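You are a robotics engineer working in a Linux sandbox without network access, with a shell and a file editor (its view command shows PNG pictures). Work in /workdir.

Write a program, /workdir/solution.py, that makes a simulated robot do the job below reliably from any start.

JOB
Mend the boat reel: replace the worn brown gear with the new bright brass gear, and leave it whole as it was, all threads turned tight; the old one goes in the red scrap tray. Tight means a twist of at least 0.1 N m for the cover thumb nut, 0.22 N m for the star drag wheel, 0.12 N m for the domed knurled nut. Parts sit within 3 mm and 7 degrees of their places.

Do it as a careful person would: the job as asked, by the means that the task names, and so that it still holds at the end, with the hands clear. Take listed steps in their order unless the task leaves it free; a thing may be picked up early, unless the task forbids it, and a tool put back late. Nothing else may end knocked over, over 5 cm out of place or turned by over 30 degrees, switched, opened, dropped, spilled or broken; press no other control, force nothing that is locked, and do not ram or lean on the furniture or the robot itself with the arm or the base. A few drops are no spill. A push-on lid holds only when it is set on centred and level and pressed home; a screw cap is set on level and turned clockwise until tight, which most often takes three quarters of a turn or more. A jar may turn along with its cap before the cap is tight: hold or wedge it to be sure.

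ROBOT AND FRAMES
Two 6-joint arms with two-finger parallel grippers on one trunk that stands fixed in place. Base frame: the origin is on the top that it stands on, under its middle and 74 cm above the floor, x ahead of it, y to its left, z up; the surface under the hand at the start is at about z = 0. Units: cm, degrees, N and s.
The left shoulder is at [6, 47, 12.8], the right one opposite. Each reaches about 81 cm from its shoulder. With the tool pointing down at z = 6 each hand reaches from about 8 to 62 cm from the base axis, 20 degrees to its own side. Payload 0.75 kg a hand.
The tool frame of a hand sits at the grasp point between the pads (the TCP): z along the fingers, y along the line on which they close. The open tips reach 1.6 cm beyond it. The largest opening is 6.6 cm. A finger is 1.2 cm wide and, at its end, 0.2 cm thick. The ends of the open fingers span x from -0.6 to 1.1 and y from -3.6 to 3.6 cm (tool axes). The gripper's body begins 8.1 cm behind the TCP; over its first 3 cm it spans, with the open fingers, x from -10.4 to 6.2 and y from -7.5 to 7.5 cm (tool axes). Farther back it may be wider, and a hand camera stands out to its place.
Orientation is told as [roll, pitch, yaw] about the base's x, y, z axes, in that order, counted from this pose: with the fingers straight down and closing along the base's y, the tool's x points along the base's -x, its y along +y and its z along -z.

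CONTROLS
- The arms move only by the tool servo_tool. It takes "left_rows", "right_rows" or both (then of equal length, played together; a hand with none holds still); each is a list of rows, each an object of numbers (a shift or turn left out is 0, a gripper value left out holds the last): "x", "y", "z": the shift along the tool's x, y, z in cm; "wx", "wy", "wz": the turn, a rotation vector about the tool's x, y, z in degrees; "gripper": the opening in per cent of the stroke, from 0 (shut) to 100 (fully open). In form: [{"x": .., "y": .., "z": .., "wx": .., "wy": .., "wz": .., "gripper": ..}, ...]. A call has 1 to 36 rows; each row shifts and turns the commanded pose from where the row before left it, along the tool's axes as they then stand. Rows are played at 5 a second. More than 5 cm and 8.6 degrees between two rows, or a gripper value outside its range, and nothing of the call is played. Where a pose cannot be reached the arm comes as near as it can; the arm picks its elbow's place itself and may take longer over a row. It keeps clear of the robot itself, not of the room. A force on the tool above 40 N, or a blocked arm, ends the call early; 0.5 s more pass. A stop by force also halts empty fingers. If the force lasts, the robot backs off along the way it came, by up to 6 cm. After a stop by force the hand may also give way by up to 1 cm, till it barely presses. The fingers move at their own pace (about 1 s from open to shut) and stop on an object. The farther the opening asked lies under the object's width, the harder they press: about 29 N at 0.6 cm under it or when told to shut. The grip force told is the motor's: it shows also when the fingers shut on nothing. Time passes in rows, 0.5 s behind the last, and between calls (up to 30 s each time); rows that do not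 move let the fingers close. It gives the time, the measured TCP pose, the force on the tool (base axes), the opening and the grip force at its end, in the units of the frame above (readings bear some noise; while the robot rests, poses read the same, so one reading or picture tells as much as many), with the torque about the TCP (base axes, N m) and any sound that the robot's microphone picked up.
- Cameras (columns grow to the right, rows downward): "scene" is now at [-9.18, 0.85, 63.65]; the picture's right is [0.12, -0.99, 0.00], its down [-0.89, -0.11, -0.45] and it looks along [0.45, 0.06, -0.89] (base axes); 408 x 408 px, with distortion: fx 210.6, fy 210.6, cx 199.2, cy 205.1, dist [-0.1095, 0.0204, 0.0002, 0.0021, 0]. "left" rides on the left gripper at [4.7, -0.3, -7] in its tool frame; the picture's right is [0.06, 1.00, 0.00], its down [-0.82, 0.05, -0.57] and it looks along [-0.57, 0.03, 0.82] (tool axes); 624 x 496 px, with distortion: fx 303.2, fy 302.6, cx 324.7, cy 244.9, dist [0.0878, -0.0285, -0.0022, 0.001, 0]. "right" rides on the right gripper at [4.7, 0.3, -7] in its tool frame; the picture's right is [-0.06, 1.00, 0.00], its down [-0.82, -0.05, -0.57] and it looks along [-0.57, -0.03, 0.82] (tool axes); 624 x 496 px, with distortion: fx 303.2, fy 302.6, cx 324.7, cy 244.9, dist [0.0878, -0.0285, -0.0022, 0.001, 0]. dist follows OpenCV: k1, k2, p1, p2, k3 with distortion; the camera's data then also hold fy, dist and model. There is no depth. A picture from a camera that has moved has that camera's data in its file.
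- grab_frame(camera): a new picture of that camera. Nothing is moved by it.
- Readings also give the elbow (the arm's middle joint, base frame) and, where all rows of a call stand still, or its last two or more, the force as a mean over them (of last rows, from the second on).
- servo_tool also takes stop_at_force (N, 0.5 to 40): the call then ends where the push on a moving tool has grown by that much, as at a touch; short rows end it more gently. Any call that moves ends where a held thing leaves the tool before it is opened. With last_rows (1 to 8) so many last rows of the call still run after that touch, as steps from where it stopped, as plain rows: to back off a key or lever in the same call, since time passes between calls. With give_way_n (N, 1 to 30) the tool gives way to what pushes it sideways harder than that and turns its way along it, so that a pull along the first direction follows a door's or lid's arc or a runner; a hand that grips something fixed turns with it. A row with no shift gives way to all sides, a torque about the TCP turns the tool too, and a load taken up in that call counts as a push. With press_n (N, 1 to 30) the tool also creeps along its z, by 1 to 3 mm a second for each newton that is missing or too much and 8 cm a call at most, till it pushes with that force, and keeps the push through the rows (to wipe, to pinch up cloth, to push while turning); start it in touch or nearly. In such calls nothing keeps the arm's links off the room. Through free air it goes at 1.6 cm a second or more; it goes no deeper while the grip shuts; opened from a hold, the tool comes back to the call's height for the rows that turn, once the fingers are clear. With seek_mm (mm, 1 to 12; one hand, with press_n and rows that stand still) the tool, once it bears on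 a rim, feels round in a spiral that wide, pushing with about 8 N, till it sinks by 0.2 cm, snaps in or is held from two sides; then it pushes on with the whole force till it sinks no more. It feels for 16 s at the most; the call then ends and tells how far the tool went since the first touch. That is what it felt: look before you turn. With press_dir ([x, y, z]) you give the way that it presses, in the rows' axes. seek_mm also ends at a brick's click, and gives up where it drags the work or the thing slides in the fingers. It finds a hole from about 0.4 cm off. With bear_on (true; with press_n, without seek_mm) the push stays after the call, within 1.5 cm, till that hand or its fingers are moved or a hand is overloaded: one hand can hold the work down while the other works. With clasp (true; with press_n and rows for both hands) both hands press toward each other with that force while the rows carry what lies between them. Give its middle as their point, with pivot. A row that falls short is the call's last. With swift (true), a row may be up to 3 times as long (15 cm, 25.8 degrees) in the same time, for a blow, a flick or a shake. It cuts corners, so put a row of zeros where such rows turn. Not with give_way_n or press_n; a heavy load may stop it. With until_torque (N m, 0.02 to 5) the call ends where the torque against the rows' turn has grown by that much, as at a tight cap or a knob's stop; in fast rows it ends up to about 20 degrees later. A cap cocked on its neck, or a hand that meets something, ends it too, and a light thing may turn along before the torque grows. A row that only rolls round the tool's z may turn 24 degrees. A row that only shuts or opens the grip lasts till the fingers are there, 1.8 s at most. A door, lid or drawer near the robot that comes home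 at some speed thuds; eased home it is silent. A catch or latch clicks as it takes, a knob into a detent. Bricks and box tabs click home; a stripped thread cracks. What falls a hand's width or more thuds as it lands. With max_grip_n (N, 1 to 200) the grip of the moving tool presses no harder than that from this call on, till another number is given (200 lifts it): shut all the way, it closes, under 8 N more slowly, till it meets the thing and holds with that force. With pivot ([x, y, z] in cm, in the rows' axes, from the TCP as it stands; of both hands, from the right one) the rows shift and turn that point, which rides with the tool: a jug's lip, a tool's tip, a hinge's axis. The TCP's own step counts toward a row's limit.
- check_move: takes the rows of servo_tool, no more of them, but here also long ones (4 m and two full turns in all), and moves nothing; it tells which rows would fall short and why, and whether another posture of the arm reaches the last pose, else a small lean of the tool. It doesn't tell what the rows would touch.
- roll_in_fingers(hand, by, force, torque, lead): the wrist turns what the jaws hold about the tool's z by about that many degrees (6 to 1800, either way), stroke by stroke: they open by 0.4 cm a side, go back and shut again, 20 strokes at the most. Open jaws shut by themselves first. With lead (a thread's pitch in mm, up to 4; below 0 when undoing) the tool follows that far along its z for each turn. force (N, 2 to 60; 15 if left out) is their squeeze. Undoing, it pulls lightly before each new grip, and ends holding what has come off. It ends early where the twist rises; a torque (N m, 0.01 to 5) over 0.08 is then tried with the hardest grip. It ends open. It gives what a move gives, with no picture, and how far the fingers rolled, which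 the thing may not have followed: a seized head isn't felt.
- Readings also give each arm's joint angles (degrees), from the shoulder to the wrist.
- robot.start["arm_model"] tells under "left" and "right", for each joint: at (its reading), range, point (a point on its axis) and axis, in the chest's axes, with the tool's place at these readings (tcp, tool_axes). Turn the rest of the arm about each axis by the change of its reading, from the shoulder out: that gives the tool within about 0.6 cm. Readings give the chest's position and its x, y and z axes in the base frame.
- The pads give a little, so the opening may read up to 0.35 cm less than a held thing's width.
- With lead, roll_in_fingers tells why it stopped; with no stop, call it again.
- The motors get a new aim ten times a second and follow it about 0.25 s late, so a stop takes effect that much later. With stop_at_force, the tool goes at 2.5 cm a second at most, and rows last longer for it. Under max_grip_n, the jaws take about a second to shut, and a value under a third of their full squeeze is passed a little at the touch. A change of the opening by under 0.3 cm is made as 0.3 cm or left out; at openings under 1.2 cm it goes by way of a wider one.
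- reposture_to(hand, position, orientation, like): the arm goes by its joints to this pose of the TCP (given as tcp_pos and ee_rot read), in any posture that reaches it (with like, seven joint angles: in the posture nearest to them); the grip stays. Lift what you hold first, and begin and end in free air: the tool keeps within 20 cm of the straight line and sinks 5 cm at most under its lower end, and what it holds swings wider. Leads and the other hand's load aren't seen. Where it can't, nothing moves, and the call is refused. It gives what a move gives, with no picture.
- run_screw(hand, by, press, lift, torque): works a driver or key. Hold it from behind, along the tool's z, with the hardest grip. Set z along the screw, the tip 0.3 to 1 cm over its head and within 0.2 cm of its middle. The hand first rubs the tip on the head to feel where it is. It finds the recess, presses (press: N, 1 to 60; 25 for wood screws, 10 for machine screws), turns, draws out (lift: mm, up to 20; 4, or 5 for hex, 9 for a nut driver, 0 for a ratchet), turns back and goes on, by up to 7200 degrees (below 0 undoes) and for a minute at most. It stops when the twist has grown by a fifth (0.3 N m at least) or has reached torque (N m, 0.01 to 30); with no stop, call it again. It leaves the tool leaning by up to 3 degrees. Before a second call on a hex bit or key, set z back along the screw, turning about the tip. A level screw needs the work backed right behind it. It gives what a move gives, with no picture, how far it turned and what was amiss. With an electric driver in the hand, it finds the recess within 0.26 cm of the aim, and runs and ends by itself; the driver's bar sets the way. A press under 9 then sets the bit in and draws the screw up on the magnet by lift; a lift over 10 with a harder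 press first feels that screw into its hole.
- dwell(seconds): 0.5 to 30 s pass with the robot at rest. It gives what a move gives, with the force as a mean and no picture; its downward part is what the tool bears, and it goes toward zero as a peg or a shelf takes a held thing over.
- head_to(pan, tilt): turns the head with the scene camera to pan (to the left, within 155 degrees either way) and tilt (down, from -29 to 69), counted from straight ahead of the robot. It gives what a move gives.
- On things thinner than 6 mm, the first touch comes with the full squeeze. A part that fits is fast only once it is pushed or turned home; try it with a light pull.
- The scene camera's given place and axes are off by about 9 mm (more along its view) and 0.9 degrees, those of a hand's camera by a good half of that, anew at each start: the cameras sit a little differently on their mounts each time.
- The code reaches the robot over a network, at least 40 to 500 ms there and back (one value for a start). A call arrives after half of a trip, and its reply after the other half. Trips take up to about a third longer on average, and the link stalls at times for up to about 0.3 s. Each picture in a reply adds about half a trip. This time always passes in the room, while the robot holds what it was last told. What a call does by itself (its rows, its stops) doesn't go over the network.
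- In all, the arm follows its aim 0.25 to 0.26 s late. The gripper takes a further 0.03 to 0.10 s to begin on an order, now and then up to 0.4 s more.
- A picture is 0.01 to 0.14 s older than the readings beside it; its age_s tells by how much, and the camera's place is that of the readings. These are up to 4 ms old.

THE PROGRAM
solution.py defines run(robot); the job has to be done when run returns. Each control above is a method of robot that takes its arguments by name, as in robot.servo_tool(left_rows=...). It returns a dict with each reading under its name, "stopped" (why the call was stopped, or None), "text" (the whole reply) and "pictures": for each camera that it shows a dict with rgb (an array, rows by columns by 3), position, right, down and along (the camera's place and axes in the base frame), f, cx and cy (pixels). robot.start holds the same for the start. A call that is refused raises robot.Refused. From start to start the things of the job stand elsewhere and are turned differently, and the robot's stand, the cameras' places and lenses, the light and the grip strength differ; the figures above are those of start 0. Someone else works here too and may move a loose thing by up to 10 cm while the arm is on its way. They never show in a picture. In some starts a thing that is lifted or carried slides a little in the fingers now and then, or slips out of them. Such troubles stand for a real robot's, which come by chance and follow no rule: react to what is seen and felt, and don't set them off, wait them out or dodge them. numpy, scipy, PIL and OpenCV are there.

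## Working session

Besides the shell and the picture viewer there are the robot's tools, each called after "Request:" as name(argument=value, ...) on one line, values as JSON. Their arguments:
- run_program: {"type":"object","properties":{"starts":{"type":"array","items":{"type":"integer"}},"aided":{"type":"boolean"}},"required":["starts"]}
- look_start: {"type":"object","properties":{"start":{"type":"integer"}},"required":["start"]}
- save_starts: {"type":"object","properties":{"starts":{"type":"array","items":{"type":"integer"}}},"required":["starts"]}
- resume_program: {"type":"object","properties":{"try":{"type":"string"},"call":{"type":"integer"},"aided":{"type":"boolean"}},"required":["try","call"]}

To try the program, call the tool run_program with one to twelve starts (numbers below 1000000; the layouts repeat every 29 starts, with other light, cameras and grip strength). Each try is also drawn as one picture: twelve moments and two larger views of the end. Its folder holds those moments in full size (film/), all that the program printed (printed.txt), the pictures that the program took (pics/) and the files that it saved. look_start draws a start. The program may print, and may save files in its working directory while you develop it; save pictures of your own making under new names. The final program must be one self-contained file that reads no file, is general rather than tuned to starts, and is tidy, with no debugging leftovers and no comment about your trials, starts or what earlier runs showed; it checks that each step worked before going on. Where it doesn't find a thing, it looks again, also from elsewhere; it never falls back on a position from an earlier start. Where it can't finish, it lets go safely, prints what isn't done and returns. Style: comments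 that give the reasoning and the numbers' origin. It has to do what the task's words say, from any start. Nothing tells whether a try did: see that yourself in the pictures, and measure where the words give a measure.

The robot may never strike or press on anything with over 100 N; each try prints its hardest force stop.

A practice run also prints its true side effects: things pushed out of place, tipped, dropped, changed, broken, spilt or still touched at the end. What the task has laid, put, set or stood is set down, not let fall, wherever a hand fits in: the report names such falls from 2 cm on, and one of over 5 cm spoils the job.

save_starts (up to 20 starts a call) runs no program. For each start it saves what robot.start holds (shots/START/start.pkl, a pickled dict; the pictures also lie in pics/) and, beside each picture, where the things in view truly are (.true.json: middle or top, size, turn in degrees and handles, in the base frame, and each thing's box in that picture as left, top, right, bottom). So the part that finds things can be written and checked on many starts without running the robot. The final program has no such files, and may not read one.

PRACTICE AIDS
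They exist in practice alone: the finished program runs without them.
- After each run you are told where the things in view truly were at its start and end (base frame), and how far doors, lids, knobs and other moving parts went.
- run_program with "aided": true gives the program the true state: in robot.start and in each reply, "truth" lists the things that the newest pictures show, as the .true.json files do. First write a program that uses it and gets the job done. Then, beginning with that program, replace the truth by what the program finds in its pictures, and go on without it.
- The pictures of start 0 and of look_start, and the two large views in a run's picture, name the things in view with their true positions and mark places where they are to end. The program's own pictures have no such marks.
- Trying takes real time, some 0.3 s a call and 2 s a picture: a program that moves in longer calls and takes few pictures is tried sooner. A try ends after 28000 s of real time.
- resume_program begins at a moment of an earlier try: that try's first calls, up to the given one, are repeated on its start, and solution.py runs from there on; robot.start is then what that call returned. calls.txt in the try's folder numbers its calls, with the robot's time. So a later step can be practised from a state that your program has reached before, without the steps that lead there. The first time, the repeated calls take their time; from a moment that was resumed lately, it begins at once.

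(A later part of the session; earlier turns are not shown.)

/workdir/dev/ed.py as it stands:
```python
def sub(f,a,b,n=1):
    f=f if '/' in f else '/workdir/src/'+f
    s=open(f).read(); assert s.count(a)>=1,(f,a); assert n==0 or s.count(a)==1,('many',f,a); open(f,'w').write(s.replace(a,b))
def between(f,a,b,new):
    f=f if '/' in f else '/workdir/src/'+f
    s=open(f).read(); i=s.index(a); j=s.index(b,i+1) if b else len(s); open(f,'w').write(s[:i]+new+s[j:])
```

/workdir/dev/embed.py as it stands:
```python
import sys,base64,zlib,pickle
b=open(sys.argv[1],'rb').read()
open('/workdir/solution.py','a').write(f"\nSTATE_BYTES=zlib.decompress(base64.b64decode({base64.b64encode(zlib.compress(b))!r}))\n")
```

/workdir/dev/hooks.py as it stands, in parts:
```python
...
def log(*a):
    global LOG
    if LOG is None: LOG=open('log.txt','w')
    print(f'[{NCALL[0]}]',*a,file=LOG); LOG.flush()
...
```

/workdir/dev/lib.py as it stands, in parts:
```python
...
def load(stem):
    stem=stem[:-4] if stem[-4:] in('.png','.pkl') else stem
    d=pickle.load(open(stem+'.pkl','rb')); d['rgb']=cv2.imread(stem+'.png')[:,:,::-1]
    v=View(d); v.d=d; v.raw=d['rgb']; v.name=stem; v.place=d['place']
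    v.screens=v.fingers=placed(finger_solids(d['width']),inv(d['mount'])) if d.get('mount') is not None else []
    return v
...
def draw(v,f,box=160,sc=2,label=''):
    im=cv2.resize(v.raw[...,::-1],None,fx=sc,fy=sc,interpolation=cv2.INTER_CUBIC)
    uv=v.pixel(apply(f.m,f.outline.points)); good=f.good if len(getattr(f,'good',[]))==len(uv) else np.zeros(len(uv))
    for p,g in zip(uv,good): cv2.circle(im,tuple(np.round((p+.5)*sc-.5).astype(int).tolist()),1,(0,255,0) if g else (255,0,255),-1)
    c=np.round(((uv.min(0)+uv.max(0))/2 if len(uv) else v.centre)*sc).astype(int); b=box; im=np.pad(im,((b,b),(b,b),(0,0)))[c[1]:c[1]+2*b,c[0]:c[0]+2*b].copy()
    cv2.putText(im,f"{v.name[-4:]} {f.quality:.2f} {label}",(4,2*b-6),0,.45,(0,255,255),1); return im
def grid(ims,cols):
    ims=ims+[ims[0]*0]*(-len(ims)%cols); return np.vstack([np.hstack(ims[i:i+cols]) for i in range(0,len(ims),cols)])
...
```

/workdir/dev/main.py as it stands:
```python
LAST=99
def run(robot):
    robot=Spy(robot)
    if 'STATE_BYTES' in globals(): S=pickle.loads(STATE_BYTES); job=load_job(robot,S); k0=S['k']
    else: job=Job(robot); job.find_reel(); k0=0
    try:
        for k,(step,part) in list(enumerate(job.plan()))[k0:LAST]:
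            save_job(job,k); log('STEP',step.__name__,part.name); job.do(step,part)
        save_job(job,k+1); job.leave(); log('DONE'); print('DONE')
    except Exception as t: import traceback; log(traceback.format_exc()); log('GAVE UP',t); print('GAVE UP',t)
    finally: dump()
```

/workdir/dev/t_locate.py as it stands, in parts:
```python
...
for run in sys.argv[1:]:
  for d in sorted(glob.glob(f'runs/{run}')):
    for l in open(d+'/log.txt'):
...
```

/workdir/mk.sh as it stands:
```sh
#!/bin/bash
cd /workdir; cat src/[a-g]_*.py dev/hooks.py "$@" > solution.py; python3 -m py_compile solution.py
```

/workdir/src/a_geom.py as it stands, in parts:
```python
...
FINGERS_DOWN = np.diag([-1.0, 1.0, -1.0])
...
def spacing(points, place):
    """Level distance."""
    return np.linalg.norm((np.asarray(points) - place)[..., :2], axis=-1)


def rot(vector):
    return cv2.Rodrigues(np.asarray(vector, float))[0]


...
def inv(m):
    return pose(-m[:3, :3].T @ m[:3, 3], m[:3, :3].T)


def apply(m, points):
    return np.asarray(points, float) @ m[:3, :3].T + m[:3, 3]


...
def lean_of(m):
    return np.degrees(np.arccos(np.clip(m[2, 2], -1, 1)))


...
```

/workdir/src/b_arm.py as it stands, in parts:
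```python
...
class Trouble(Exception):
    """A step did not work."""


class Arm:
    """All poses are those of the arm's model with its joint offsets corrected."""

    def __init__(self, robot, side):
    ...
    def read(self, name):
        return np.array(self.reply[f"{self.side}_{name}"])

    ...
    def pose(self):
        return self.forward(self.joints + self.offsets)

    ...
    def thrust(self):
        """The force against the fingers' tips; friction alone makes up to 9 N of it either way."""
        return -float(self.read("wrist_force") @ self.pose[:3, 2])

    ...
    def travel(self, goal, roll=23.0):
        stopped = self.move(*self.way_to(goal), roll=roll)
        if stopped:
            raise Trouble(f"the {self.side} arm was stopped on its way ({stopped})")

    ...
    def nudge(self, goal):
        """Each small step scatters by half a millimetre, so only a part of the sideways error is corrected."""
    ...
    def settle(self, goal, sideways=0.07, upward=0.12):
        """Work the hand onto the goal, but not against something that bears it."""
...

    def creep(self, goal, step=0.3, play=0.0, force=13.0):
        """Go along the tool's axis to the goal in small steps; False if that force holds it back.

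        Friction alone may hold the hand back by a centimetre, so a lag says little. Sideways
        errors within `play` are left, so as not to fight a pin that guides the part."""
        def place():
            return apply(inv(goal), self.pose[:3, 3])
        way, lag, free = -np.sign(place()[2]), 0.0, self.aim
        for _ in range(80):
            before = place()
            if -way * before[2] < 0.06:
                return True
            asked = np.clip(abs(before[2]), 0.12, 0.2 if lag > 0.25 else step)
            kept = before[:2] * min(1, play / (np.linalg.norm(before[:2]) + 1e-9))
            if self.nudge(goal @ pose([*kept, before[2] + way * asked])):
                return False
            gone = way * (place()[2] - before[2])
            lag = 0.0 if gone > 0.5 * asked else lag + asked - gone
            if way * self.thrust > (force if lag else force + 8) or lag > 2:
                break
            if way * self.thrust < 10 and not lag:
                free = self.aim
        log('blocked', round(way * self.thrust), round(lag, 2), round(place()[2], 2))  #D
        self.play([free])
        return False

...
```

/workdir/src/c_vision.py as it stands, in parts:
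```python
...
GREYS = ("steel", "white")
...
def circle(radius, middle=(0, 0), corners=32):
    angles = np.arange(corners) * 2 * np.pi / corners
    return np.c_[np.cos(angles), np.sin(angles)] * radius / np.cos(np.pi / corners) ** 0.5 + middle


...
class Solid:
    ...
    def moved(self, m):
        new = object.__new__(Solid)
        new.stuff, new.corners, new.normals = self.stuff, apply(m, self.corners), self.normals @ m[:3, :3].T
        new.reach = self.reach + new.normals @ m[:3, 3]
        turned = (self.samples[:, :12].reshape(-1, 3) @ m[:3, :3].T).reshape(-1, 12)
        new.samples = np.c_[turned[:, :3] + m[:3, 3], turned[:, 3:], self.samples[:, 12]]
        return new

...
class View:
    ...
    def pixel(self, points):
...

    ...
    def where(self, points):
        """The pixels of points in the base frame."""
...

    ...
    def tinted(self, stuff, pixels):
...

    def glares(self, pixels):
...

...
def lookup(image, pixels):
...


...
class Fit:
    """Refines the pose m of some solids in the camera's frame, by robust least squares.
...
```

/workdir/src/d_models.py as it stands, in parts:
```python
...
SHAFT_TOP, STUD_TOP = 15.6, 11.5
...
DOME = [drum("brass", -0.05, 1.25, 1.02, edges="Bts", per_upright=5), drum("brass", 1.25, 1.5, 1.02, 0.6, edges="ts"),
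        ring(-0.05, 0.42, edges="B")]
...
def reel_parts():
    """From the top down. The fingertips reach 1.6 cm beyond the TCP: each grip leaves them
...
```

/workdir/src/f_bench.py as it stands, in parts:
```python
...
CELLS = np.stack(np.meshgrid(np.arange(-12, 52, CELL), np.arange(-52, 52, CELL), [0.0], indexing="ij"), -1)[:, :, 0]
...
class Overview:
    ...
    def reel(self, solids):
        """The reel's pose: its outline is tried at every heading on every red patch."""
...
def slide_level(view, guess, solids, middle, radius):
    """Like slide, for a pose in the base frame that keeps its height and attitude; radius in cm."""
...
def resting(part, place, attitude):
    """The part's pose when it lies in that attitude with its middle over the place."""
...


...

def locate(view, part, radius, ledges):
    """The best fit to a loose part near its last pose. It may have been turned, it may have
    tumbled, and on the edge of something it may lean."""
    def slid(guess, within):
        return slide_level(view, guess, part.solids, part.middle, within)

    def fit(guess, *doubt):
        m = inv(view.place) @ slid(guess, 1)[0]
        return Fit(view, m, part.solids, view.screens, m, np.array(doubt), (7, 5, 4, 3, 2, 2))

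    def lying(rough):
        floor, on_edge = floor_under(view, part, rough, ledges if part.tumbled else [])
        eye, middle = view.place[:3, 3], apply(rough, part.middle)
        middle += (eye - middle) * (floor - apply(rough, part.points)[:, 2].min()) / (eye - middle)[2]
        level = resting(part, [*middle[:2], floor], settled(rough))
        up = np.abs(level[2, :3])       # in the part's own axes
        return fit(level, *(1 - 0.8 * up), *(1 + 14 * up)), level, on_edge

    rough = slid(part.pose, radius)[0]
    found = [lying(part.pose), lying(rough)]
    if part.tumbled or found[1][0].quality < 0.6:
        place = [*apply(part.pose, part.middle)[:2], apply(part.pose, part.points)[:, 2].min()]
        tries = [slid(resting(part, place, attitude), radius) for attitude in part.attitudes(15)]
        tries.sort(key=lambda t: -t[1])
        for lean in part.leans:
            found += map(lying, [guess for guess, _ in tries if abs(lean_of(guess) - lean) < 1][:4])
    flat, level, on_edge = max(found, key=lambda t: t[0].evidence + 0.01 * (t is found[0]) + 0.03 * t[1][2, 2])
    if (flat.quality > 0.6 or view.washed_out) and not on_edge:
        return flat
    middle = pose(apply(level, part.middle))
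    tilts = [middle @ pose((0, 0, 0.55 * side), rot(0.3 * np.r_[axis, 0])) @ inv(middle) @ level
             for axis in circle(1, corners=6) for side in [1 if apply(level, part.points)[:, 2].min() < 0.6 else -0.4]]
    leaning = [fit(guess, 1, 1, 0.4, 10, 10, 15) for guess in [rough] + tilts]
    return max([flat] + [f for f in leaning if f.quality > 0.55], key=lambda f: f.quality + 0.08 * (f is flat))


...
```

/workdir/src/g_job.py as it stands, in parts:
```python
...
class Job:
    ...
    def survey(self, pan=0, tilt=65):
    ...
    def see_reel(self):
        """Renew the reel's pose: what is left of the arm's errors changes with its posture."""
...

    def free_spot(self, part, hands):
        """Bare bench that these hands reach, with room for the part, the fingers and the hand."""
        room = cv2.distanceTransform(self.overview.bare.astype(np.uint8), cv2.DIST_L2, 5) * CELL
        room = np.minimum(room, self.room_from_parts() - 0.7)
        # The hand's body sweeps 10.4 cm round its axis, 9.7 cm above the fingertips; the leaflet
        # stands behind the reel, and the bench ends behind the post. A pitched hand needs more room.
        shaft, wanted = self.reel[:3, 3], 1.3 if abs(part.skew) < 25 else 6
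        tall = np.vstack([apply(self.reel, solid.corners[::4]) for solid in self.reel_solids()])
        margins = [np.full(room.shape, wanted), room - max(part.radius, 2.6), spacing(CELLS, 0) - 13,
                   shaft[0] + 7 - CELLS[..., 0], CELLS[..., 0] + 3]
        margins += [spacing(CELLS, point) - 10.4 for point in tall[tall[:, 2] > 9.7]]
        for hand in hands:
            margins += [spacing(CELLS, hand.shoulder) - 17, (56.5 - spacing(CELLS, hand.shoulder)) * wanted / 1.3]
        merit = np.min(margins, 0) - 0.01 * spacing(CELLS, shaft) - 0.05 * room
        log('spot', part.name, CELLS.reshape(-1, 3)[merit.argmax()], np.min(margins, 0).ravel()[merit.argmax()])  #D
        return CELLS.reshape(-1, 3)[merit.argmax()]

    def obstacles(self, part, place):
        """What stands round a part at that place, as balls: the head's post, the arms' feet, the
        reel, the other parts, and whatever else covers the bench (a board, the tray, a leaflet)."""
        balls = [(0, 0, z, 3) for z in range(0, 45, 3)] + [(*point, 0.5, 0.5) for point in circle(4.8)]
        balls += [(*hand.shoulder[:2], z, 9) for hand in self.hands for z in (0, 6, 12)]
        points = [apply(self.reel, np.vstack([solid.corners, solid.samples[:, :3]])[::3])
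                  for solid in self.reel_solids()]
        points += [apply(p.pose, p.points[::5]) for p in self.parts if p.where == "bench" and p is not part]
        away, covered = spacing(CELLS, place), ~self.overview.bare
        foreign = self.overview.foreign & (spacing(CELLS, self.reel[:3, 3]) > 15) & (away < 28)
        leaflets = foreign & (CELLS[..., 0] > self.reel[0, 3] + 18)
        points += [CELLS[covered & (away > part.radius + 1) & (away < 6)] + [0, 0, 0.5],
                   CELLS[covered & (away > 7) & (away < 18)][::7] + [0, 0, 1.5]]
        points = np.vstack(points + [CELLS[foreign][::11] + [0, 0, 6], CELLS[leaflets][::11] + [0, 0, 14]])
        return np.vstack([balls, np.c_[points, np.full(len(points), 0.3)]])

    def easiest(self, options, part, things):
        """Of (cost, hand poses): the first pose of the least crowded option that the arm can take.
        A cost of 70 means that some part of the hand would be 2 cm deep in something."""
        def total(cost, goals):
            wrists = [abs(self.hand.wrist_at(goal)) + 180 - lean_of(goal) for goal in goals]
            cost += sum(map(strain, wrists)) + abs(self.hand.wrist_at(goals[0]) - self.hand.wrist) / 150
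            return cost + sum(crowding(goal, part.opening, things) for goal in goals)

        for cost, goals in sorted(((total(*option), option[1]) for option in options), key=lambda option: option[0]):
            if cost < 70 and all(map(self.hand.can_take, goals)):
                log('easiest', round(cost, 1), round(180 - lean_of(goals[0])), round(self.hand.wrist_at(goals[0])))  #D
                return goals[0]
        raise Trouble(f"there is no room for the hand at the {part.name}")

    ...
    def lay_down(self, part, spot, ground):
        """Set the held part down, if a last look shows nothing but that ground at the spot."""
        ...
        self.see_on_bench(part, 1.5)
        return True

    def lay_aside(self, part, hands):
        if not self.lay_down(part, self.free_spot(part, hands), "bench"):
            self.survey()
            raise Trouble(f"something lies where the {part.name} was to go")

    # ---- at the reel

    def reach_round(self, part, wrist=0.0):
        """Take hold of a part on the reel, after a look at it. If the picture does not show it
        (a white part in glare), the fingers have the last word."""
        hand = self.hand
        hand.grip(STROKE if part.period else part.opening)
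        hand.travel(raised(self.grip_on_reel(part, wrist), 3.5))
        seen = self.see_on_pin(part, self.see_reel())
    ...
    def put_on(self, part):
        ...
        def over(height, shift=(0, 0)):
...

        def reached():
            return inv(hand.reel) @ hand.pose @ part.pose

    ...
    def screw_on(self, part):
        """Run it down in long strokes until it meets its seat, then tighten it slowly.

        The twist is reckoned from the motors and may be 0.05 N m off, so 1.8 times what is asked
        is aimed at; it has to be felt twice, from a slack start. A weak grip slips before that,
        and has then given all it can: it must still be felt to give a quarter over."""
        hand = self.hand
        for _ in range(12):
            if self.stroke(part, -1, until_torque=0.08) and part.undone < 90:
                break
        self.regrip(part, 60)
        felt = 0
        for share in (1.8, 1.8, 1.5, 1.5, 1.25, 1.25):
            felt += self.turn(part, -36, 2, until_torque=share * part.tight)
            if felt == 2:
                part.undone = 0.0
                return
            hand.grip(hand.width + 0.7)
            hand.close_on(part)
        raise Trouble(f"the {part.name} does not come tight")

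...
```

View /workdir/m.png

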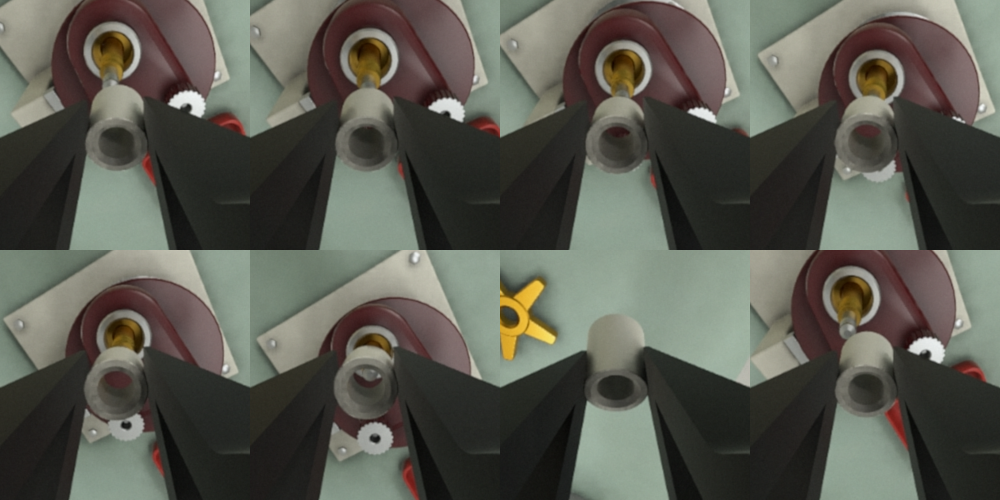

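```bash
cd /workdir && cat > /tmp/e5.py <<'EOF'
exec(open('/workdir/dev/ed.py').read())
sub('b_arm.py','''    def creep(self, goal, step=0.3, play=0.0, force=13.0):
        """Go along the tool's axis to the goal in small steps; False if that force holds it back.
''','''    def creep(self, goal, step=0.3, play=0.0, force=13.0, axes=None):
        """Go to the goal in small steps, along its z or that of these axes; False if that force holds it back.
''')
sub('b_arm.py','''        def place():
            return apply(inv(goal), self.pose[:3, 3])
        way,''','''        rail = goal if axes is None else pose(goal[:3, 3], axes)

        def place():
            return apply(inv(rail), self.pose[:3, 3])

        way,''')
sub('b_arm.py','self.nudge(goal @ pose([*kept, before[2] + way * asked]))','self.nudge(pose(apply(rail, [*kept, before[2] + way * asked]), goal[:3, :3]))')
between('g_job.py','''        def reached():''','''            log('lowered\'''','''        def reached():
            return inv(hand.reel) @ hand.pose @ part.pose

        def go(height, shift=(0, 0), step=0.3, play=0.0):       # along the pin, even if the hand leans
            return hand.creep(over(height, shift), step, play, axes=hand.reel[:3, :3] @ FINGERS_DOWN)

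        def slide_home():       # on the way it may catch on a shoulder of the pin or on the cover's rim
            go(rest - 0.05, step=0.35, play=0.08)
            for aside in 1.5 * SHIFTS:
                if reached()[2, 3] > rest + 0.5:
                    log('caught', part.name, reached()[:3, 3] - part.seat[:3, 3], hand.read('wrist_force'))  #D
                    go(reached()[2, 3] + 0.4, aside, 0.2, play=0.08)
                    go(rest - 0.05, aside, 0.2, play=0.08)

        hand.travel(over(SHAFT_TOP + 1.2), roll=12)
        self.see_reel()
        for shift in ((0, 0), (0, 0), *SHIFTS):
            if abs(reached()[2, 3] - part.pin_top - 1) > 0.6:
                go(part.pin_top + 0.8, step=0.6)
                self.see_reel()
            if abs(part.skew) > 10:
                raise Trouble(f"the {part.name} has swung round in the fingers")
            go(part.pin_top + 0.35, shift)
            hand.settle(over(part.pin_top + 0.25, shift), 0.05, 0.2)
            log('over', part.name, reached()[:3, 3] - part.seat[:3, 3])  #D
            entered = part.pin_top - 0.6
            if go(max(entered, rest - 0.1), shift, 0.2) and entered > rest:
                slide_home()
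''')
sub('g_job.py','''# Distance from the shaft, height''','''SHIFTS = 0.12 * np.array([(1, 0), (-1, 0), (0, 1), (0, -1)])    # about the play of a part on its pin
# Distance from the shaft, height''')
sub('g_job.py','apply(p.pose, p.points[::6])','apply(p.pose, p.points[::5])')
sub('c_vision.py','''        dull = np.isin(self.stuff, GREYS) & self.rim & view.tinted("steel", outside) & ~view.glares(outside)
''','''        greener = np.subtract(*lookup(view.redness, np.array([inside, outside]))) > 0.02
        dull = np.isin(self.stuff, GREYS) & self.rim & view.tinted("steel", outside) & ~view.glares(outside) & ~greener
''')
EOF
python3 dev/t_locate.py '045_*' 043_start28 042_start2 > /tmp/before.txt; python3 /tmp/e5.py; python3 dev/t_locate.py '045_*' 043_start28 042_start2 > /tmp/after.txt; head -9 /tmp/before.txt | grep "thumb\|sleeve"; grep -c . /tmp/before.txt; cut -c1-100 /tmp/after.txt
```

```text
spacer sleeve 39 q [0.65 0.86] tint [0.8 1. ] ev [0.4  0.63] t 0.3
far thumb nut 32 q [0.7 0.8] tint [0.15 0.73] ev [0.33 0.62] t 0.1
near thumb nut 30 q [0.64 0.79] tint [0.27 0.73] ev [0.38 0.63] t 0.1
51
domed nut 34 q [0.83 0.95] tint [0.97 1.  ] ev [0.48 0.56] t 0.4
handle 29 q [0.71 0.85] tint [0.98 1.  ] ev [0.54 0.69] t 0.1
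star drag wheel 25 q [0.66 0.78] tint [0.9  0.99] ev [0.51 0.64] t 0.1
spacer sleeve 39 q [0.65 0.86] tint [0.89 1.  ] ev [0.4  0.63] t 0.3
far thumb nut 32 q [0.7 0.8] tint [0.7  0.76] ev [0.57 0.63] t 0.1
near thumb nut 30 q [0.64 0.79] tint [0.7  0.73] ev [0.54 0.63] t 0.1
cover 30 q [0.78 0.83] tint [0.72 0.89] ev [0.67 0.77] t 0.1
worn gear 37 q [0.37 0.76] tint [0.62 0.83] ev [0.36 0.8 ] t 0.5
new gear 29 q [0.64 0.79] tint [0.99 1.  ] ev [0.45 0.63] t 0.3
045_start300 p0816 far thumb FALSE q0.90 t0.89 e0.69 d0.0 L90/-1
045_start300 p0819 far thumb FALSE q0.49 t0.48 e0.41 d2.8 L90/-1
045_start300 p0837 far thumb FALSE q0.58 t0.87 e0.57 d0.0 L90/-1
045_start300 p0840 far thumb FALSE q0.62 t0.75 e0.58 d0.0 L90/-1
045_start300 p0865 far thumb FALSE q0.81 t0.89 e0.56 d0.0 L90/-1
045_start300 p0922 far thumb FALSE q0.61 t0.40 e0.33 d1.0 L90/-1
045_start300 p0940 far thumb FALSE q0.56 t0.50 e0.41 d0.5 L90/-1
045_start300 p0987 far thumb FALSE q0.60 t0.63 e0.45 d0.0 L93/-1
045_start300 p0991 far thumb FALSE q0.66 t0.90 e0.48 d4.0 L161/-1
045_start315 p0557 new gear real q0.62 t1.00 e0.41 d0.0 L0/0
043_start28 p0865 domed nut real q0.95 t1.00 e0.56 d0.5 L4/180
043_start28 p0885 domed nut real q0.95 t1.00 e0.56 d0.5 L0/180
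043_start28 p0888 domed nut real q1.00 t1.00 e0.58 d0.7 L4/180
043_start28 p0908 domed nut real q0.95 t1.00 e0.56 d0.5 L0/180
043_start28 p0911 domed nut real q0.95 t1.00 e0.56 d0.5 L3/180
043_start28 p0944 domed nut real q0.98 t1.00 e0.57 d0.6 L0/180
043_start28 p0951 spacer sl FALSE q0.72 t0.64 e0.59 d0.0 L90/-1
043_start28 p0963 spacer sl FALSE q0.70 t0.58 e0.54 d1.3 L84/-1
043_start28 p0972 spacer sl FALSE q0.69 t0.53 e0.50 d0.7 L99/-1
043_start28 p0975 spacer sl FALSE q0.67 t0.51 e0.48 d2.0 L25/-1
043_start28 p1025 spacer sl real q0.71 t1.00 e0.39 d0.3 L90/90
043_start28 p1064 spacer sl real q0.68 t0.90 e0.40 d1.2 L0/0
043_start28 p1104 near thum FALSE q0.90 t0.82 e0.73 d0.1 L79/-1
043_start28 p1130 near thum FALSE q0.92 t0.83 e0.68 d0.0 L90/-1
043_start28 p1137 near thum FALSE q0.62 t0.35 e0.37 d0.0 L90/-1
043_start28 p1196 far thumb FALSE q0.77 t0.21 e0.21 d0.8 L14/-1
043_start28 p1348 worn gear real q0.71 t0.79 e0.56 d0.4 L161/180
043_start28 p1354 worn gear real q0.39 t0.84 e0.40 d0.7 L90/180
043_start28 p1370 worn gear real q0.32 t0.77 e0.35 d0.7 L90/180
043_start28 p1373 worn gear real q0.62 t0.75 e0.48 d0.5 L160/180
043_start28 p1413 worn gear real q0.59 t0.49 e0.37 d0.8 L166/180
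```

```bash
cd /workdir && sed -n 2,32p runs/043_start28/log.txt | cut -c1-130; python3 - <<'EOF'
exec(open('/workdir/dev/lib.py').read())
ims=[]
for n in ['043_start28/p0865','043_start28/p0888','043_start28/p0911','043_start28/p0944','045_start1003/p1158','045_start1003/p1161']:
    v=load('runs/'+n); t=[t for t in v.d['truth'] if 'domed' in t['name']][0]; c=v.where(np.array(t['centre'])).astype(int)
    ims.append(cv2.resize(np.pad(v.raw[...,::-1],((60,60),(60,60),(0,0)))[c[1]:c[1]+120,c[0]:c[0]+120],None,fx=1.7,fy=1.7,interpolation=cv2.INTER_CUBIC))
cv2.imwrite('m.png',grid(ims,6))
EOF
```

```text
[861] search domed nut p0861 [(0.92, array([ 7.54, 14.8 ,  1.9 ]), 180)] TRUE [8.0, 14.8, 0.8] y3 t180
[863] easiest 4.0 0 0
[865] onbench p0865 domed nut 0.57 [ 7.49 14.79  0.83] lean 180 TRUE [8.0, 14.8, 0.8] y3 t180
[866] easiest 34.7 0 100
[868] onbench p0868 domed nut 0.66 [ 7.41 14.76  0.83] lean 180 TRUE [8.0, 14.8, 0.8] y3 t180
[869] easiest 35.0 15 95
[875] blocked 13 0.41 -0.7
[876] TROUBLE the fingers do not get down round the domed nut
[881] search domed nut p0881 [(0.91, array([ 7.5 , 14.82,  1.9 ]), 180)] TRUE [8.0, 14.8, 0.8] y3 t180
[883] easiest 4.0 0 0
[885] onbench p0885 domed nut 0.57 [ 7.48 14.7   0.82] lean 0 TRUE [8.0, 14.8, 0.8] y3 t180
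[886] easiest 11.6 0 77
[888] onbench p0888 domed nut 0.57 [ 7.44 14.75  1.02] lean 1 TRUE [8.0, 14.8, 0.8] y3 t180
[889] easiest 13.7 0 63
[898] blocked 17 0.93 -0.28
[899] TROUBLE the fingers do not get down round the domed nut
[904] search domed nut p0904 [(0.91, array([ 7.56, 14.84,  1.9 ]), 180)] TRUE [8.0, 14.8, 0.8] y3 t180
[906] easiest 4.0 0 0
[908] onbench p0908 domed nut 0.54 [ 7.47 14.69  0.82] lean 0 TRUE [8.0, 14.8, 0.8] y3 t180
[909] easiest 14.0 0 -111
[911] onbench p0911 domed nut 0.56 [ 7.47 14.75  1.02] lean 1 TRUE [8.0, 14.8, 0.8] y3 t180
[912] easiest 12.8 0 -96
[922] blocked 15 1.06 -0.31
[928] picked domed nut 1.98 [ 0.09  0.13 -0.24 -0.45 -0.   -0.16] skew 0
[929] spot domed nut [26. 29.  0.] 1.3
[930] easiest 0.6 0 -45
[932] inhand p0932 domed nut 0.96 [-0.02 -0.    0.01 -0.03 -0.05 -0.  ]
[939] blocked 13 0.52 -0.23
[943] laid domed nut [25.77 29.14  0.32 -0.02  0.22 92.87]
[944] onbench p0944 domed nut 0.57 [25.78 29.18  0.85] lean 0 TRUE [26.3, 29.4, 0.8] y100 t180
[944] STEP spacer sleeve
```

View /workdir/m.png

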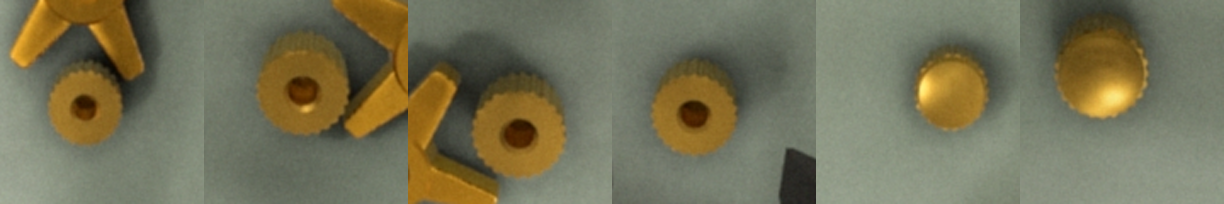

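```bash
cd /workdir && cat > /tmp/e6.py <<'EOF'
exec(open('/workdir/dev/ed.py').read())
sub('f_bench.py','''def locate(view, part, radius, ledges):''','''def bore_shows(view, m):
    """Does the domed nut turn its dark bore to the camera? Its outline is much the same either way up."""
    mouth, face = (np.median(lookup(view.rgb[..., 1], view.pixel(apply(m, np.c_[circle(radius), np.zeros(32)]))[None]))
                   for radius in (0.15, 0.7))
    return inv(m)[2, 3] < 0 and mouth < 0.6 * face


def locate(view, part, radius, ledges):''')
sub('f_bench.py','''    rough = slid(part.pose, radius)[0]
''','''    def merit(candidate):       # in doubt it has not moved, and it is upright
        flat, level, _ = candidate
        bore = part.solids is DOME and bore_shows(view, flat.m)
        return flat.evidence + 0.01 * (candidate is found[0]) + 0.03 * level[2, 2] + 0.2 * bore

    rough = slid(part.pose, radius)[0]
''')
sub('f_bench.py','max(found, key=lambda t: t[0].evidence + 0.01 * (t is found[0]) + 0.03 * t[1][2, 2])','max(found, key=merit)')
EOF
python3 /tmp/e6.py; python3 dev/t_locate.py -t '04[25]_*' '043_*' '03[4-9]_*' '04[01]_*' > /tmp/after.txt;  python3 - <<'EOF'
import pickle,numpy as np,collections
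R=pickle.load(open('/tmp/R.pkl','rb')); C=collections.defaultdict(list)
for x in R:
    if x[3]: C[(x[2][-9:],int(round(x[9]/90)*90))].append(x)
for k in sorted(C):
    L=C[k]; bad=[x for x in L if abs((x[8]-x[9]+(p:=180 if 'sleeve' in x[2] or 'star' in x[2] else 360)/2)%p-p/2)>25]
    print(k,len(L),'ev',np.percentile([x[6] for x in L],[5,50]).round(2),'wrong',len(bad),[(x[0],x[1],round(x[8])) for x in bad[:4]])
EOF
cat dev/t_right.py
```

```text
('cover', 0) 33 ev [0.71 0.77] wrong 0 []
('domed nut', 0) 30 ev [0.49 0.55] wrong 0 []
('domed nut', 180) 7 ev [0.56 0.56] wrong 6 [('043_start28', 'p0865', 4), ('043_start28', 'p0885', 0), ('043_start28', 'p0888', 4), ('043_start28', 'p0908', 0)]
('er sleeve', 0) 35 ev [0.47 0.63] wrong 0 []
('er sleeve', 90) 7 ev [0.41 0.53] wrong 0 []
('handle', 0) 32 ev [0.56 0.69] wrong 0 []
('new gear', 0) 31 ev [0.49 0.63] wrong 0 []
('rag wheel', 0) 28 ev [0.53 0.64] wrong 0 []
('thumb nut', 0) 69 ev [0.52 0.63] wrong 0 []
('worn gear', 0) 34 ev [0.77 0.81] wrong 0 []
('worn gear', 180) 8 ev [0.36 0.48] wrong 2 [('043_start28', 'p1354', 90), ('043_start28', 'p1370', 90)]
def run(robot):
    robot=Spy(robot); S=pickle.loads(STATE_BYTES); job=load_job(robot,S)
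    try:
      for part in [job.stack[k] for k in (0,3,5,4,1,6)]+[job.worn]:
        part.tumbled=True; log('STEP',part.name)
        try: job.do(job.remove if part is not job.worn else job.scrap,part,5)
        except Trouble as e: log('GAVE UP',e); job.leave()
        dump()
      save_job(job,'end')
    except Exception as t: import traceback; log(traceback.format_exc()); print(t)Traceback (most recent call last):
  File "/workdir/dev/t_locate.py", line 21, in <module>
    for l in open(d+'/log.txt'):
             ~~~~^^^^^^^^^^^^^^
FileNotFoundError: [Errno 2] No such file or directory: 'runs/038_start28/log.txt'
```

```bash
cd /workdir && sed -i "s#for d in sorted(glob.glob(f'runs/{run}')):#for d in sorted(x[:-8] for x in glob.glob(f'runs/{run}/log.txt')):#" dev/t_locate.py; cat > dev/t_lean.py <<'EOF'
import pickle,numpy as np,collections
R=pickle.load(open('/tmp/R.pkl','rb')); C=collections.defaultdict(list)
for x in R:
    if x[3]: C[(x[2][-9:],int(round(x[9]/90)*90))].append(x)
for k in sorted(C):
    L=C[k]; bad=[x for x in L if abs((x[8]-x[9]+(p:=180 if 'sleeve' in x[2] or 'star' in x[2] else 360)/2)%p-p/2)>25]
    print(k,len(L),'ev',np.percentile([x[6] for x in L],[5,50]).round(2),'wrong',len(bad),[(x[0],x[1],round(x[8])) for x in bad[:4]])
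EOF
timeout 570 python3 dev/t_locate.py -t '04[25]_*' '043_*' '03[4-9]_*' '04[01]_*' > /tmp/after.txt; python3 dev/t_lean.py
```

```text
('cover', 0) 79 ev [0.66 0.76] wrong 0 []
('domed nut', 0) 70 ev [0.5  0.57] wrong 0 []
('domed nut', 180) 13 ev [0.55 0.58] wrong 6 [('043_start28', 'p0865', 4), ('043_start28', 'p0885', 2), ('043_start28', 'p0888', 4), ('043_start28', 'p0911', 3)]
('er sleeve', 0) 73 ev [0.48 0.64] wrong 1 [('043_start28', 'p1064', 90)]
('er sleeve', 90) 7 ev [0.41 0.53] wrong 0 []
('handle', 0) 73 ev [0.58 0.7 ] wrong 0 []
('new gear', 0) 70 ev [0.51 0.61] wrong 0 []
('rag wheel', 0) 76 ev [0.53 0.64] wrong 0 []
('thumb nut', 0) 170 ev [0.59 0.64] wrong 7 [('042_start2', 'p0648', 90), ('042_start2', 'p0651', 90), ('042_start2', 'p0654', 90), ('042_start2', 'p0745', 90)]
('worn gear', 0) 70 ev [0.76 0.81] wrong 0 []
('worn gear', 180) 8 ev [0.36 0.48] wrong 2 [('043_start28', 'p1354', 90), ('043_start28', 'p1370', 90)]
```

```bash
cd /workdir && python3 - <<'EOF'
exec(open('/workdir/dev/lib.py').read())
ims=[]
for n in ['043_start28/p0865','043_start28/p0888','043_start28/p0911','043_start28/p0944','045_start1003/p1158','045_start1003/p1161']:
    v=load('runs/'+n); t=[t for t in v.d['truth'] if 'domed' in t['name']][0]; part=reel_parts()[0]
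    g=resting(part,[*t['centre'][:2],0],pose(axes=rot([0,np.pi,0]))); g=slide_level(v,g,part.solids,part.middle,2)[0]; m=inv(v.place)@g
    f=Fit(v,m,part.solids,v.screens,m,np.array([1,1,.2,1,1,15]),(7,5,4,3,2,2))
    L=[np.median(lookup(v.rgb[...,1],v.pixel(apply(f.m,np.c_[circle(r),np.zeros(32)]))[None])) for r in (.15,.7)]
    print(n,f.evidence,L,bore_shows(v,f.m),inv(f.m)[2,3]); ims.append(draw(v,f,100,2))
cv2.imwrite('m.png',grid(ims,6))
EOF
```

```text
043_start28/p0865 0.5748031496062992 [np.float32(40.82808), np.float32(108.54082)] True -14.961824544749417
043_start28/p0888 0.6015625 [np.float32(47.510612), np.float32(99.60249)] True -11.082792059339766
043_start28/p0911 0.59375 [np.float32(35.13892), np.float32(111.59372)] True -10.917470809629426
043_start28/p0944 0.5703125 [np.float32(35.347195), np.float32(108.64539)] True -12.048037293747138
045_start1003/p1158 0.359375 [np.float32(126.71437), np.float32(122.347015)] False -14.780511579081157
045_start1003/p1161 0.4094488188976378 [np.float32(109.401), np.float32(94.46738)] False -11.054251573755112
```

```bash
cd /workdir && cat > /tmp/e7.py <<'EOF'
exec(open('/workdir/dev/ed.py').read())
sub('f_bench.py','''    leaning = [fit(guess, 1, 1, 0.4, 10, 10, 15) for guess in [rough] + tilts]
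''','''    leaning = [fit(guess, 1, 1, 0.4, 10, 10, 15) for guess in [rough] + tilts if lean_of(inv(level) @ guess) < 45]
''')
sub('/workdir/dev/t_right.py','[job.stack[k] for k in (0,3,5,4,1,6)]+[job.worn]','[job.stack[k] for k in (0,4,3)]')
sub('/workdir/dev/t_right.py','part,5)','part,10)')
EOF
python3 /tmp/e7.py; timeout 570 python3 dev/t_locate.py -t '043_*' > /tmp/after.txt; python3 dev/t_lean.py | head -3; grep CHECKPOINT runs/035_start28/log.txt | tail -3; ls runs/035_start28/state*; grep -n "^8[45][0-9] " runs/035_start28/calls.txt | tail -3; head -c 600 runs/043_start28/calls.txt
```

```text
('cover', 0) 3 ev [0.74 0.77] wrong 0 []
('domed nut', 180) 7 ev [0.54 0.57] wrong 0 []
('er sleeve', 0) 4 ev [0.6  0.61] wrong 1 [('043_start28', 'p1064', 90)]
[858] CHECKPOINT end t 1014.7
runs/035_start28/state_end.pkl
856:856 1010.6 s grab_frame
857:857 1011.7 s servo_tool
858:858 1014.7 s servo_tool
1 3.8 s servo_tool
2 8.0 s servo_tool
3 9.1 s head_to
4 9.2 s grab_frame
5 14.7 s servo_tool
6 16.0 s servo_tool
7 16.1 s grab_frame
8 17.9 s servo_tool
9 18.0 s grab_frame
10 19.6 s servo_tool
11 19.7 s grab_frame
12 21.1 s servo_tool
13 21.2 s grab_frame
14 23.0 s servo_tool
15 23.1 s grab_frame
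16 25.4 s servo_tool
17 25.5 s grab_frame
18 27.9 s servo_tool
19 28.0 s grab_frame
20 30.3 s servo_tool
21 30.3 s grab_frame
22 32.2 s servo_tool
23 32.2 s grab_frame
24 33.7 s servo_tool
25 35.4 s servo_tool
26 35.5 s grab_frame
27 36.7 s servo_tool
28 37.5 s servo_tool
29 38.2 s servo_tool
30 39.0
```

```bash
cd /workdir && ./mk.sh dev/t_right.py; python3 dev/embed.py runs/035_start28/state_end.pkl
```

```text
(no output)
```

Request:
resume_program(try="035_start28", call=858, aided=true)

```text
start 28: the program ran to its end; ended at 1290 s after 216 calls; force stops 0; side effects: none; picture: runs/046_start28/film.png
truly, at the start (base frame, cm): bright brass gear middle [36.0, -3.1, 0.8], turned -42.0 degrees; gear case cover middle [22.0, 1.0, 9.9], turned -90.0 degrees; twin knob handle middle [22.0, -0.3, 15.6], turned -90.0 degrees; cover thumb nut middle [24.1, 3.8, 11.3], turned -90.0 degrees; cover thumb nut middle [19.9, 3.8, 11.3], turned -90.0 degrees; star drag wheel middle [22.0, -0.5, 13.2], turned -90.0 degrees; domed knurled nut middle [22.0, -0.3, 15.3], turned -90.0 degrees; red scrap tray top [21.3, 18.0, 0.4], turned -90.0 degrees; yellow parts board middle [26.2, -21.0, 0.9], turned -90.0 degrees; red scrap tray middle [21.3, 18.0, 1.1], turned -90.0 degrees; leaflet middle [56.1, -8.4, 13.3], turned -88.0 degrees; surf reel spool middle [30.8, 38.8, 3.0], turned -90.0 degrees; clutch hood middle [20.3, 38.5, 1.7], turned -90.0 degrees
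truly, at the end (base frame, cm): bright brass gear middle [36.0, -3.1, 0.8], turned -42.0 degrees; gear case cover middle [8.5, 29.1, 1.5], turned -64.0 degrees; white spacer sleeve middle [13.8, 22.4, 0.9], turned 149.0 degrees; twin knob handle middle [1.9, 16.8, 1.7], turned -97.0 degrees; cover thumb nut middle [17.3, 26.4, 1.0], turned 29.0 degrees; cover thumb nut middle [-2.2, 21.2, 0.7], turned 97.0 degrees; star drag wheel middle [7.4, 18.3, 0.5], turned 158.0 degrees; domed knurled nut middle [38.9, 38.5, 1.1], turned -92.0 degrees; worn brown gear middle [18.4, 18.1, 1.2], turned -123.0 degrees; red scrap tray top [21.2, 18.8, 0.4], turned -90.0 degrees; surf reel spool middle [30.8, 38.8, 3.0], turned -90.0 degrees; surf reel rotor middle [30.6, 50.5, 3.7], turned -90.0 degrees; clutch hood middle [20.3, 38.5, 1.7], turned -90.0 degrees; white parts board middle [27.2, 45.0, 0.8], turned -90.0 degrees; roller clutch middle [19.8, 46.2, 1.6], turned -90.0 degrees; pinion bearing middle [19.8, 52.8, 1.6], turned -90.0 degrees
```

```bash
cd /workdir && grep -v "easiest\|inhand" runs/046_start28/log.txt | cut -c1-125 | head -70; echo "LAST=13" > /tmp/last.py; ./mk.sh dev/main.py /tmp/last.py; python3 dev/embed.py runs/045_start315/state_12.pkl; grep "CHECKPOINT 12" runs/045_start315/log.txt runs/045_start291/log.txt
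```

```text
[858] STEP domed nut
[861] search domed nut p0861 [(0.92, array([ 7.59, 14.86,  1.9 ]), 180)] TRUE [8.0, 14.8, 0.8] y3 t180
[865] onbench p0865 domed nut 0.56 [ 7.48 14.8   0.81] lean 180 TRUE [8.0, 14.8, 0.8] y3 t180
[868] onbench p0868 domed nut 0.56 [ 7.43 14.76  0.83] lean 180 TRUE [8.0, 14.8, 0.8] y3 t180
[875] blocked 14 0.37 -0.67
[876] TROUBLE the fingers do not get down round the domed nut
[881] search domed nut p0881 [(0.9, array([ 7.49, 14.67,  0.46]), 0)] TRUE [8.0, 14.8, 0.8] y3 t180
[885] onbench p0885 domed nut 0.55 [ 7.49 14.8   0.83] lean 180 TRUE [8.0, 14.8, 0.8] y3 t180
[888] onbench p0888 domed nut 0.75 [ 7.4  14.76  0.82] lean 180 TRUE [8.0, 14.8, 0.8] y3 t180
[896] blocked 19 0.37 -0.46
[897] TROUBLE the fingers do not get down round the domed nut
[902] search domed nut p0902 [(0.92, array([ 7.56, 14.83,  1.9 ]), 180)] TRUE [8.0, 14.8, 0.8] y3 t180
[906] onbench p0906 domed nut 0.56 [ 7.48 14.76  0.82] lean 180 TRUE [8.0, 14.8, 0.8] y3 t180
[909] onbench p0909 domed nut 0.64 [ 7.36 14.78  0.82] lean 180 TRUE [8.0, 14.8, 0.8] y3 t180
[912] onbench p0912 domed nut 0.73 [ 7.39 14.76  0.88] lean 180 TRUE [8.0, 14.8, 0.8] y3 t180
[925] picked domed nut 1.94 [ 0.05  0.08 -0.04 -0.24  0.09  0.42] skew -150
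[926] spot domed nut [26.5 29.5  0. ] 1.9
[939] blocked 15 0.33 -0.27
[943] laid domed nut [ 26.47  29.24   1.63 121.83 132.08   0.13]
[944] onbench p0944 domed nut 0.75 [26.52 29.27  0.83] lean 180 TRUE [27.0, 29.4, 0.8] y-96 t180
[948] onbench p0948 domed nut 0.54 [26.43 29.3   0.82] lean 180 TRUE [27.0, 29.4, 0.8] y-96 t180
[951] onbench p0951 domed nut 0.64 [26.5  29.24  0.85] lean 180 TRUE [27.0, 29.4, 0.8] y-96 t180
[959] blocked 16 0.3 -0.38
[962] picked domed nut 1.98 [ 0.12 -0.05 -0.34  0.22  0.39 -0.34] skew -135
[963] spot domed nut [26.5 29.5  0. ] 1.9
[963] TROUBLE there is no room for the hand at the domed nut
[964] spot domed nut [26.5 29.5  0. ] 1.9
[964] TROUBLE there is no room for the hand at the domed nut
[965] spot domed nut [26.5 29.5  0. ] 1.9
[965] TROUBLE there is no room for the hand at the domed nut
[966] spot domed nut [26.5 29.5  0. ] 1.9
[966] TROUBLE there is no room for the hand at the domed nut
[967] spot domed nut [26.5 29.5  0. ] 1.9
[967] TROUBLE there is no room for the hand at the domed nut
[968] spot domed nut [26.5 29.5  0. ] 1.9
[968] TROUBLE there is no room for the hand at the domed nut
[969] spot domed nut [26.5 29.5  0. ] 1.9
[969] TROUBLE there is no room for the hand at the domed nut
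[970] spot domed nut [26.5 29.5  0. ] 1.9
[970] TROUBLE there is no room for the hand at the domed nut
[971] GAVE UP there is no room for the hand at the domed nut
[971] spot domed nut [26.5 29.5  0. ] 1.9
[971] spot domed nut [26.5 29.5  0. ] 1.9
[971] spot domed nut [26.5 29.5  0. ] 1.9
[972] STEP far thumb nut
[973]    >> servo_tool {} heard: thud
[975] TROUBLE the domed nut has slipped
[980] TROUBLE the domed nut has slipped
[985] TROUBLE the domed nut has slipped
[990] TROUBLE the domed nut has slipped
[995] TROUBLE the domed nut has slipped
[1000] TROUBLE the domed nut has slipped
[1005] TROUBLE the domed nut has slipped
[1010] TROUBLE the domed nut has slipped
[1015] TROUBLE the domed nut has slipped
[1020] TROUBLE the domed nut has slipped
[1022] GAVE UP the domed nut has slipped
[1023] STEP spacer sleeve
[1026] TROUBLE the domed nut has slipped
[1031] TROUBLE the domed nut has slipped
[1036] TROUBLE the domed nut has slipped
[1041] TROUBLE the domed nut has slipped
[1046] TROUBLE the domed nut has slipped
[1051] TROUBLE the domed nut has slipped
[1056] TROUBLE the domed nut has slipped
[1061] TROUBLE the domed nut has slipped
[1066] TROUBLE the domed nut has slipped
[1071] TROUBLE the domed nut has slipped
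[1073] GAVE UP the domed nut has slipped
[1074] CHECKPOINT end t 1290.0
runs/045_start315/log.txt:[894] CHECKPOINT 12 t 1242.0
runs/045_start291/log.txt:[907] CHECKPOINT 12 t 1201.1
```

Request:
resume_program(try="045_start315", call=894, aided=true)

```text
start 315: the program ran to its end; ended at 1321 s after 78 calls; force stops 0; side effects: none; picture: runs/047_start315/film.png
truly, at the start (base frame, cm): bright brass gear middle [16.4, -33.0, 1.2], turned -104.0 degrees; gear case cover middle [22.0, -9.0, 9.9], turned -90.0 degrees; twin knob handle middle [22.0, -10.3, 15.6], turned -90.0 degrees; cover thumb nut middle [19.9, -6.2, 11.3], turned -90.0 degrees; star drag wheel middle [22.0, -10.5, 13.2], turned -90.0 degrees; domed knurled nut middle [22.0, -10.3, 15.3], turned -90.0 degrees; red scrap tray top [21.3, 8.0, 0.4], turned -90.0 degrees; surf reel rotor middle [30.6, 40.5, 3.7], turned -90.0 degrees; yellow parts board middle [29.0, -35.5, 0.9], turned -83.0 degrees; pinion bearing middle [19.8, 42.8, 1.6], turned -90.0 degrees; white parts board middle [27.2, 35.0, 0.8], turned -90.0 degrees; roller clutch middle [19.8, 36.2, 1.6], turned -90.0 degrees; surf reel spool middle [30.8, 28.8, 3.0], turned -90.0 degrees; leaflet middle [55.7, 54.0, 13.3], turned -90.0 degrees; leaflet middle [55.2, -20.6, 13.3], turned -92.0 degrees; clutch hood middle [20.3, 28.5, 1.7], turned -90.0 degrees
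truly, at the end (base frame, cm): gear case cover middle [22.0, -9.1, 9.9], turned -90.0 degrees; twin knob handle middle [8.6, -15.9, 1.7], turned -64.0 degrees; cover thumb nut middle [24.1, -6.2, 11.3], turned 38.0 degrees; cover thumb nut middle [19.9, -6.2, 11.3], turned 48.0 degrees; star drag wheel middle [4.9, -20.6, 0.5], turned 164.0 degrees; domed knurled nut middle [12.5, -24.2, 0.8], turned -69.0 degrees; worn brown gear middle [21.0, 7.9, 1.2], turned -67.0 degrees; red scrap tray top [21.3, 8.0, 0.4], turned -90.0 degrees; surf reel rotor middle [30.6, 40.5, 3.7], turned -90.0 degrees; surf reel spool middle [30.8, 28.8, 3.0], turned -90.0 degrees; pinion bearing middle [19.8, 42.8, 1.6], turned -90.0 degrees; roller clutch middle [19.8, 36.2, 1.6], turned -90.0 degrees; white parts board middle [27.2, 35.0, 0.8], turned -90.0 degrees; yellow parts board middle [29.0, -35.5, 0.9], turned -83.0 degrees; clutch hood middle [20.3, 28.5, 1.7], turned -90.0 degrees; leaflet middle [55.7, 54.0, 13.3], turned -90.0 degrees
DONE
```

```bash
cd /workdir && grep -v "easiest" runs/047_start315/log.txt | cut -c1-125 | head -40
```

```text
[894] CHECKPOINT 12 t 1242.2
[894] STEP mount spacer sleeve
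[898] onbench p0898 spacer sleeve 0.66 [  1.14 -15.49   1.26] lean 0 TRUE [1.2, -15.0, 1.2] y-57 t0
[901] onbench p0901 spacer sleeve 0.65 [  1.17 -15.54   1.25] lean 0 TRUE [1.2, -15.0, 1.2] y-57 t0
[912] picked spacer sleeve 1.65 [ 0.09  0.05 -0.04  0.25  0.32 -0.24] skew 1
[915] inhand p0915 spacer sleeve 0.65 [ 0.03 -0.02 -0.01 -0.08  0.17 -0.01]
[915] reel p0915 0.87 [-0.04  0.02 -0.01  0.05 -0.26  0.06]
[921] over spacer sleeve [ 0.01 -0.04  5.6 ]
[944] blocked 19 1.22 -1.04
[945] caught spacer sleeve [-0.02 -0.08  0.94] [ -5.5 -12.2  -3.3]
[952] blocked 15 0.34 -1.09
[953] caught spacer sleeve [-0.01  0.01  1.04] [-4.4 -6.2  5.5]
[966] blocked 14 0.31 -0.07
[967] lowered spacer sleeve [-0.06 -0.04  0.02  0.9  -0.35  5.2 ] [-2.  -6.2 -3.5] 
[971] reel p0971 0.84 [-0.03 -0.07  0.05 -0.06 -0.01 -0.09]
[971] onpin p0971 spacer sleeve 0.76 [-0.   -0.   -0.01  0.96 -0.71  0.06] TRUE [22.0, -10.3, 11.5] y-86 t0
[971] CHECKPOINT 13 t 1315.3
[972] DONE
```

```bash
cd /workdir && cat > /tmp/e8.py <<'EOF'
exec(open('/workdir/dev/ed.py').read())
sub('b_arm.py','''    """A step did not work."""
''','''    """A step did not work."""


class NoRoom(Trouble):
    """The hand does not fit in there; nothing has moved."""
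''')
sub('g_job.py','raise Trouble(f"there is no room for the hand','raise NoRoom(f"there is no room for the hand')
sub('g_job.py','''    def free_spot(self, part, hands):
        """Bare bench that these hands reach, with room for the part, the fingers and the hand."""''','''    def free_spots(self, part, hands):
        """Bare bench that these hands reach, with room for the part, the fingers and the hand; the best first."""''')
between('g_job.py',"        log('spot'","    def obstacles(",'''        for _ in range(12):
            spot = CELLS.reshape(-1, 3)[merit.argmax()]
            log('spot', part.name, spot, np.min(margins, 0).ravel()[merit.argmax()])  #D
            yield spot
            merit[spacing(CELLS, spot) < 4] = -np.inf

''')
between('g_job.py',"    def lay_aside(","    # ---- at the reel",'''    def lay_aside(self, part, hands):
        for spot in self.free_spots(part, hands):
            with suppress(NoRoom):
                if self.lay_down(part, spot, "bench"):
                    return
                break
        self.survey()       # the map is out of date
        raise Trouble(f"there is no free place for the {part.name}")

''')
EOF
python3 /tmp/e8.py; ./mk.sh dev/t_right.py; python3 dev/embed.py runs/035_start28/state_end.pkl
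```

```text
(no output)
```

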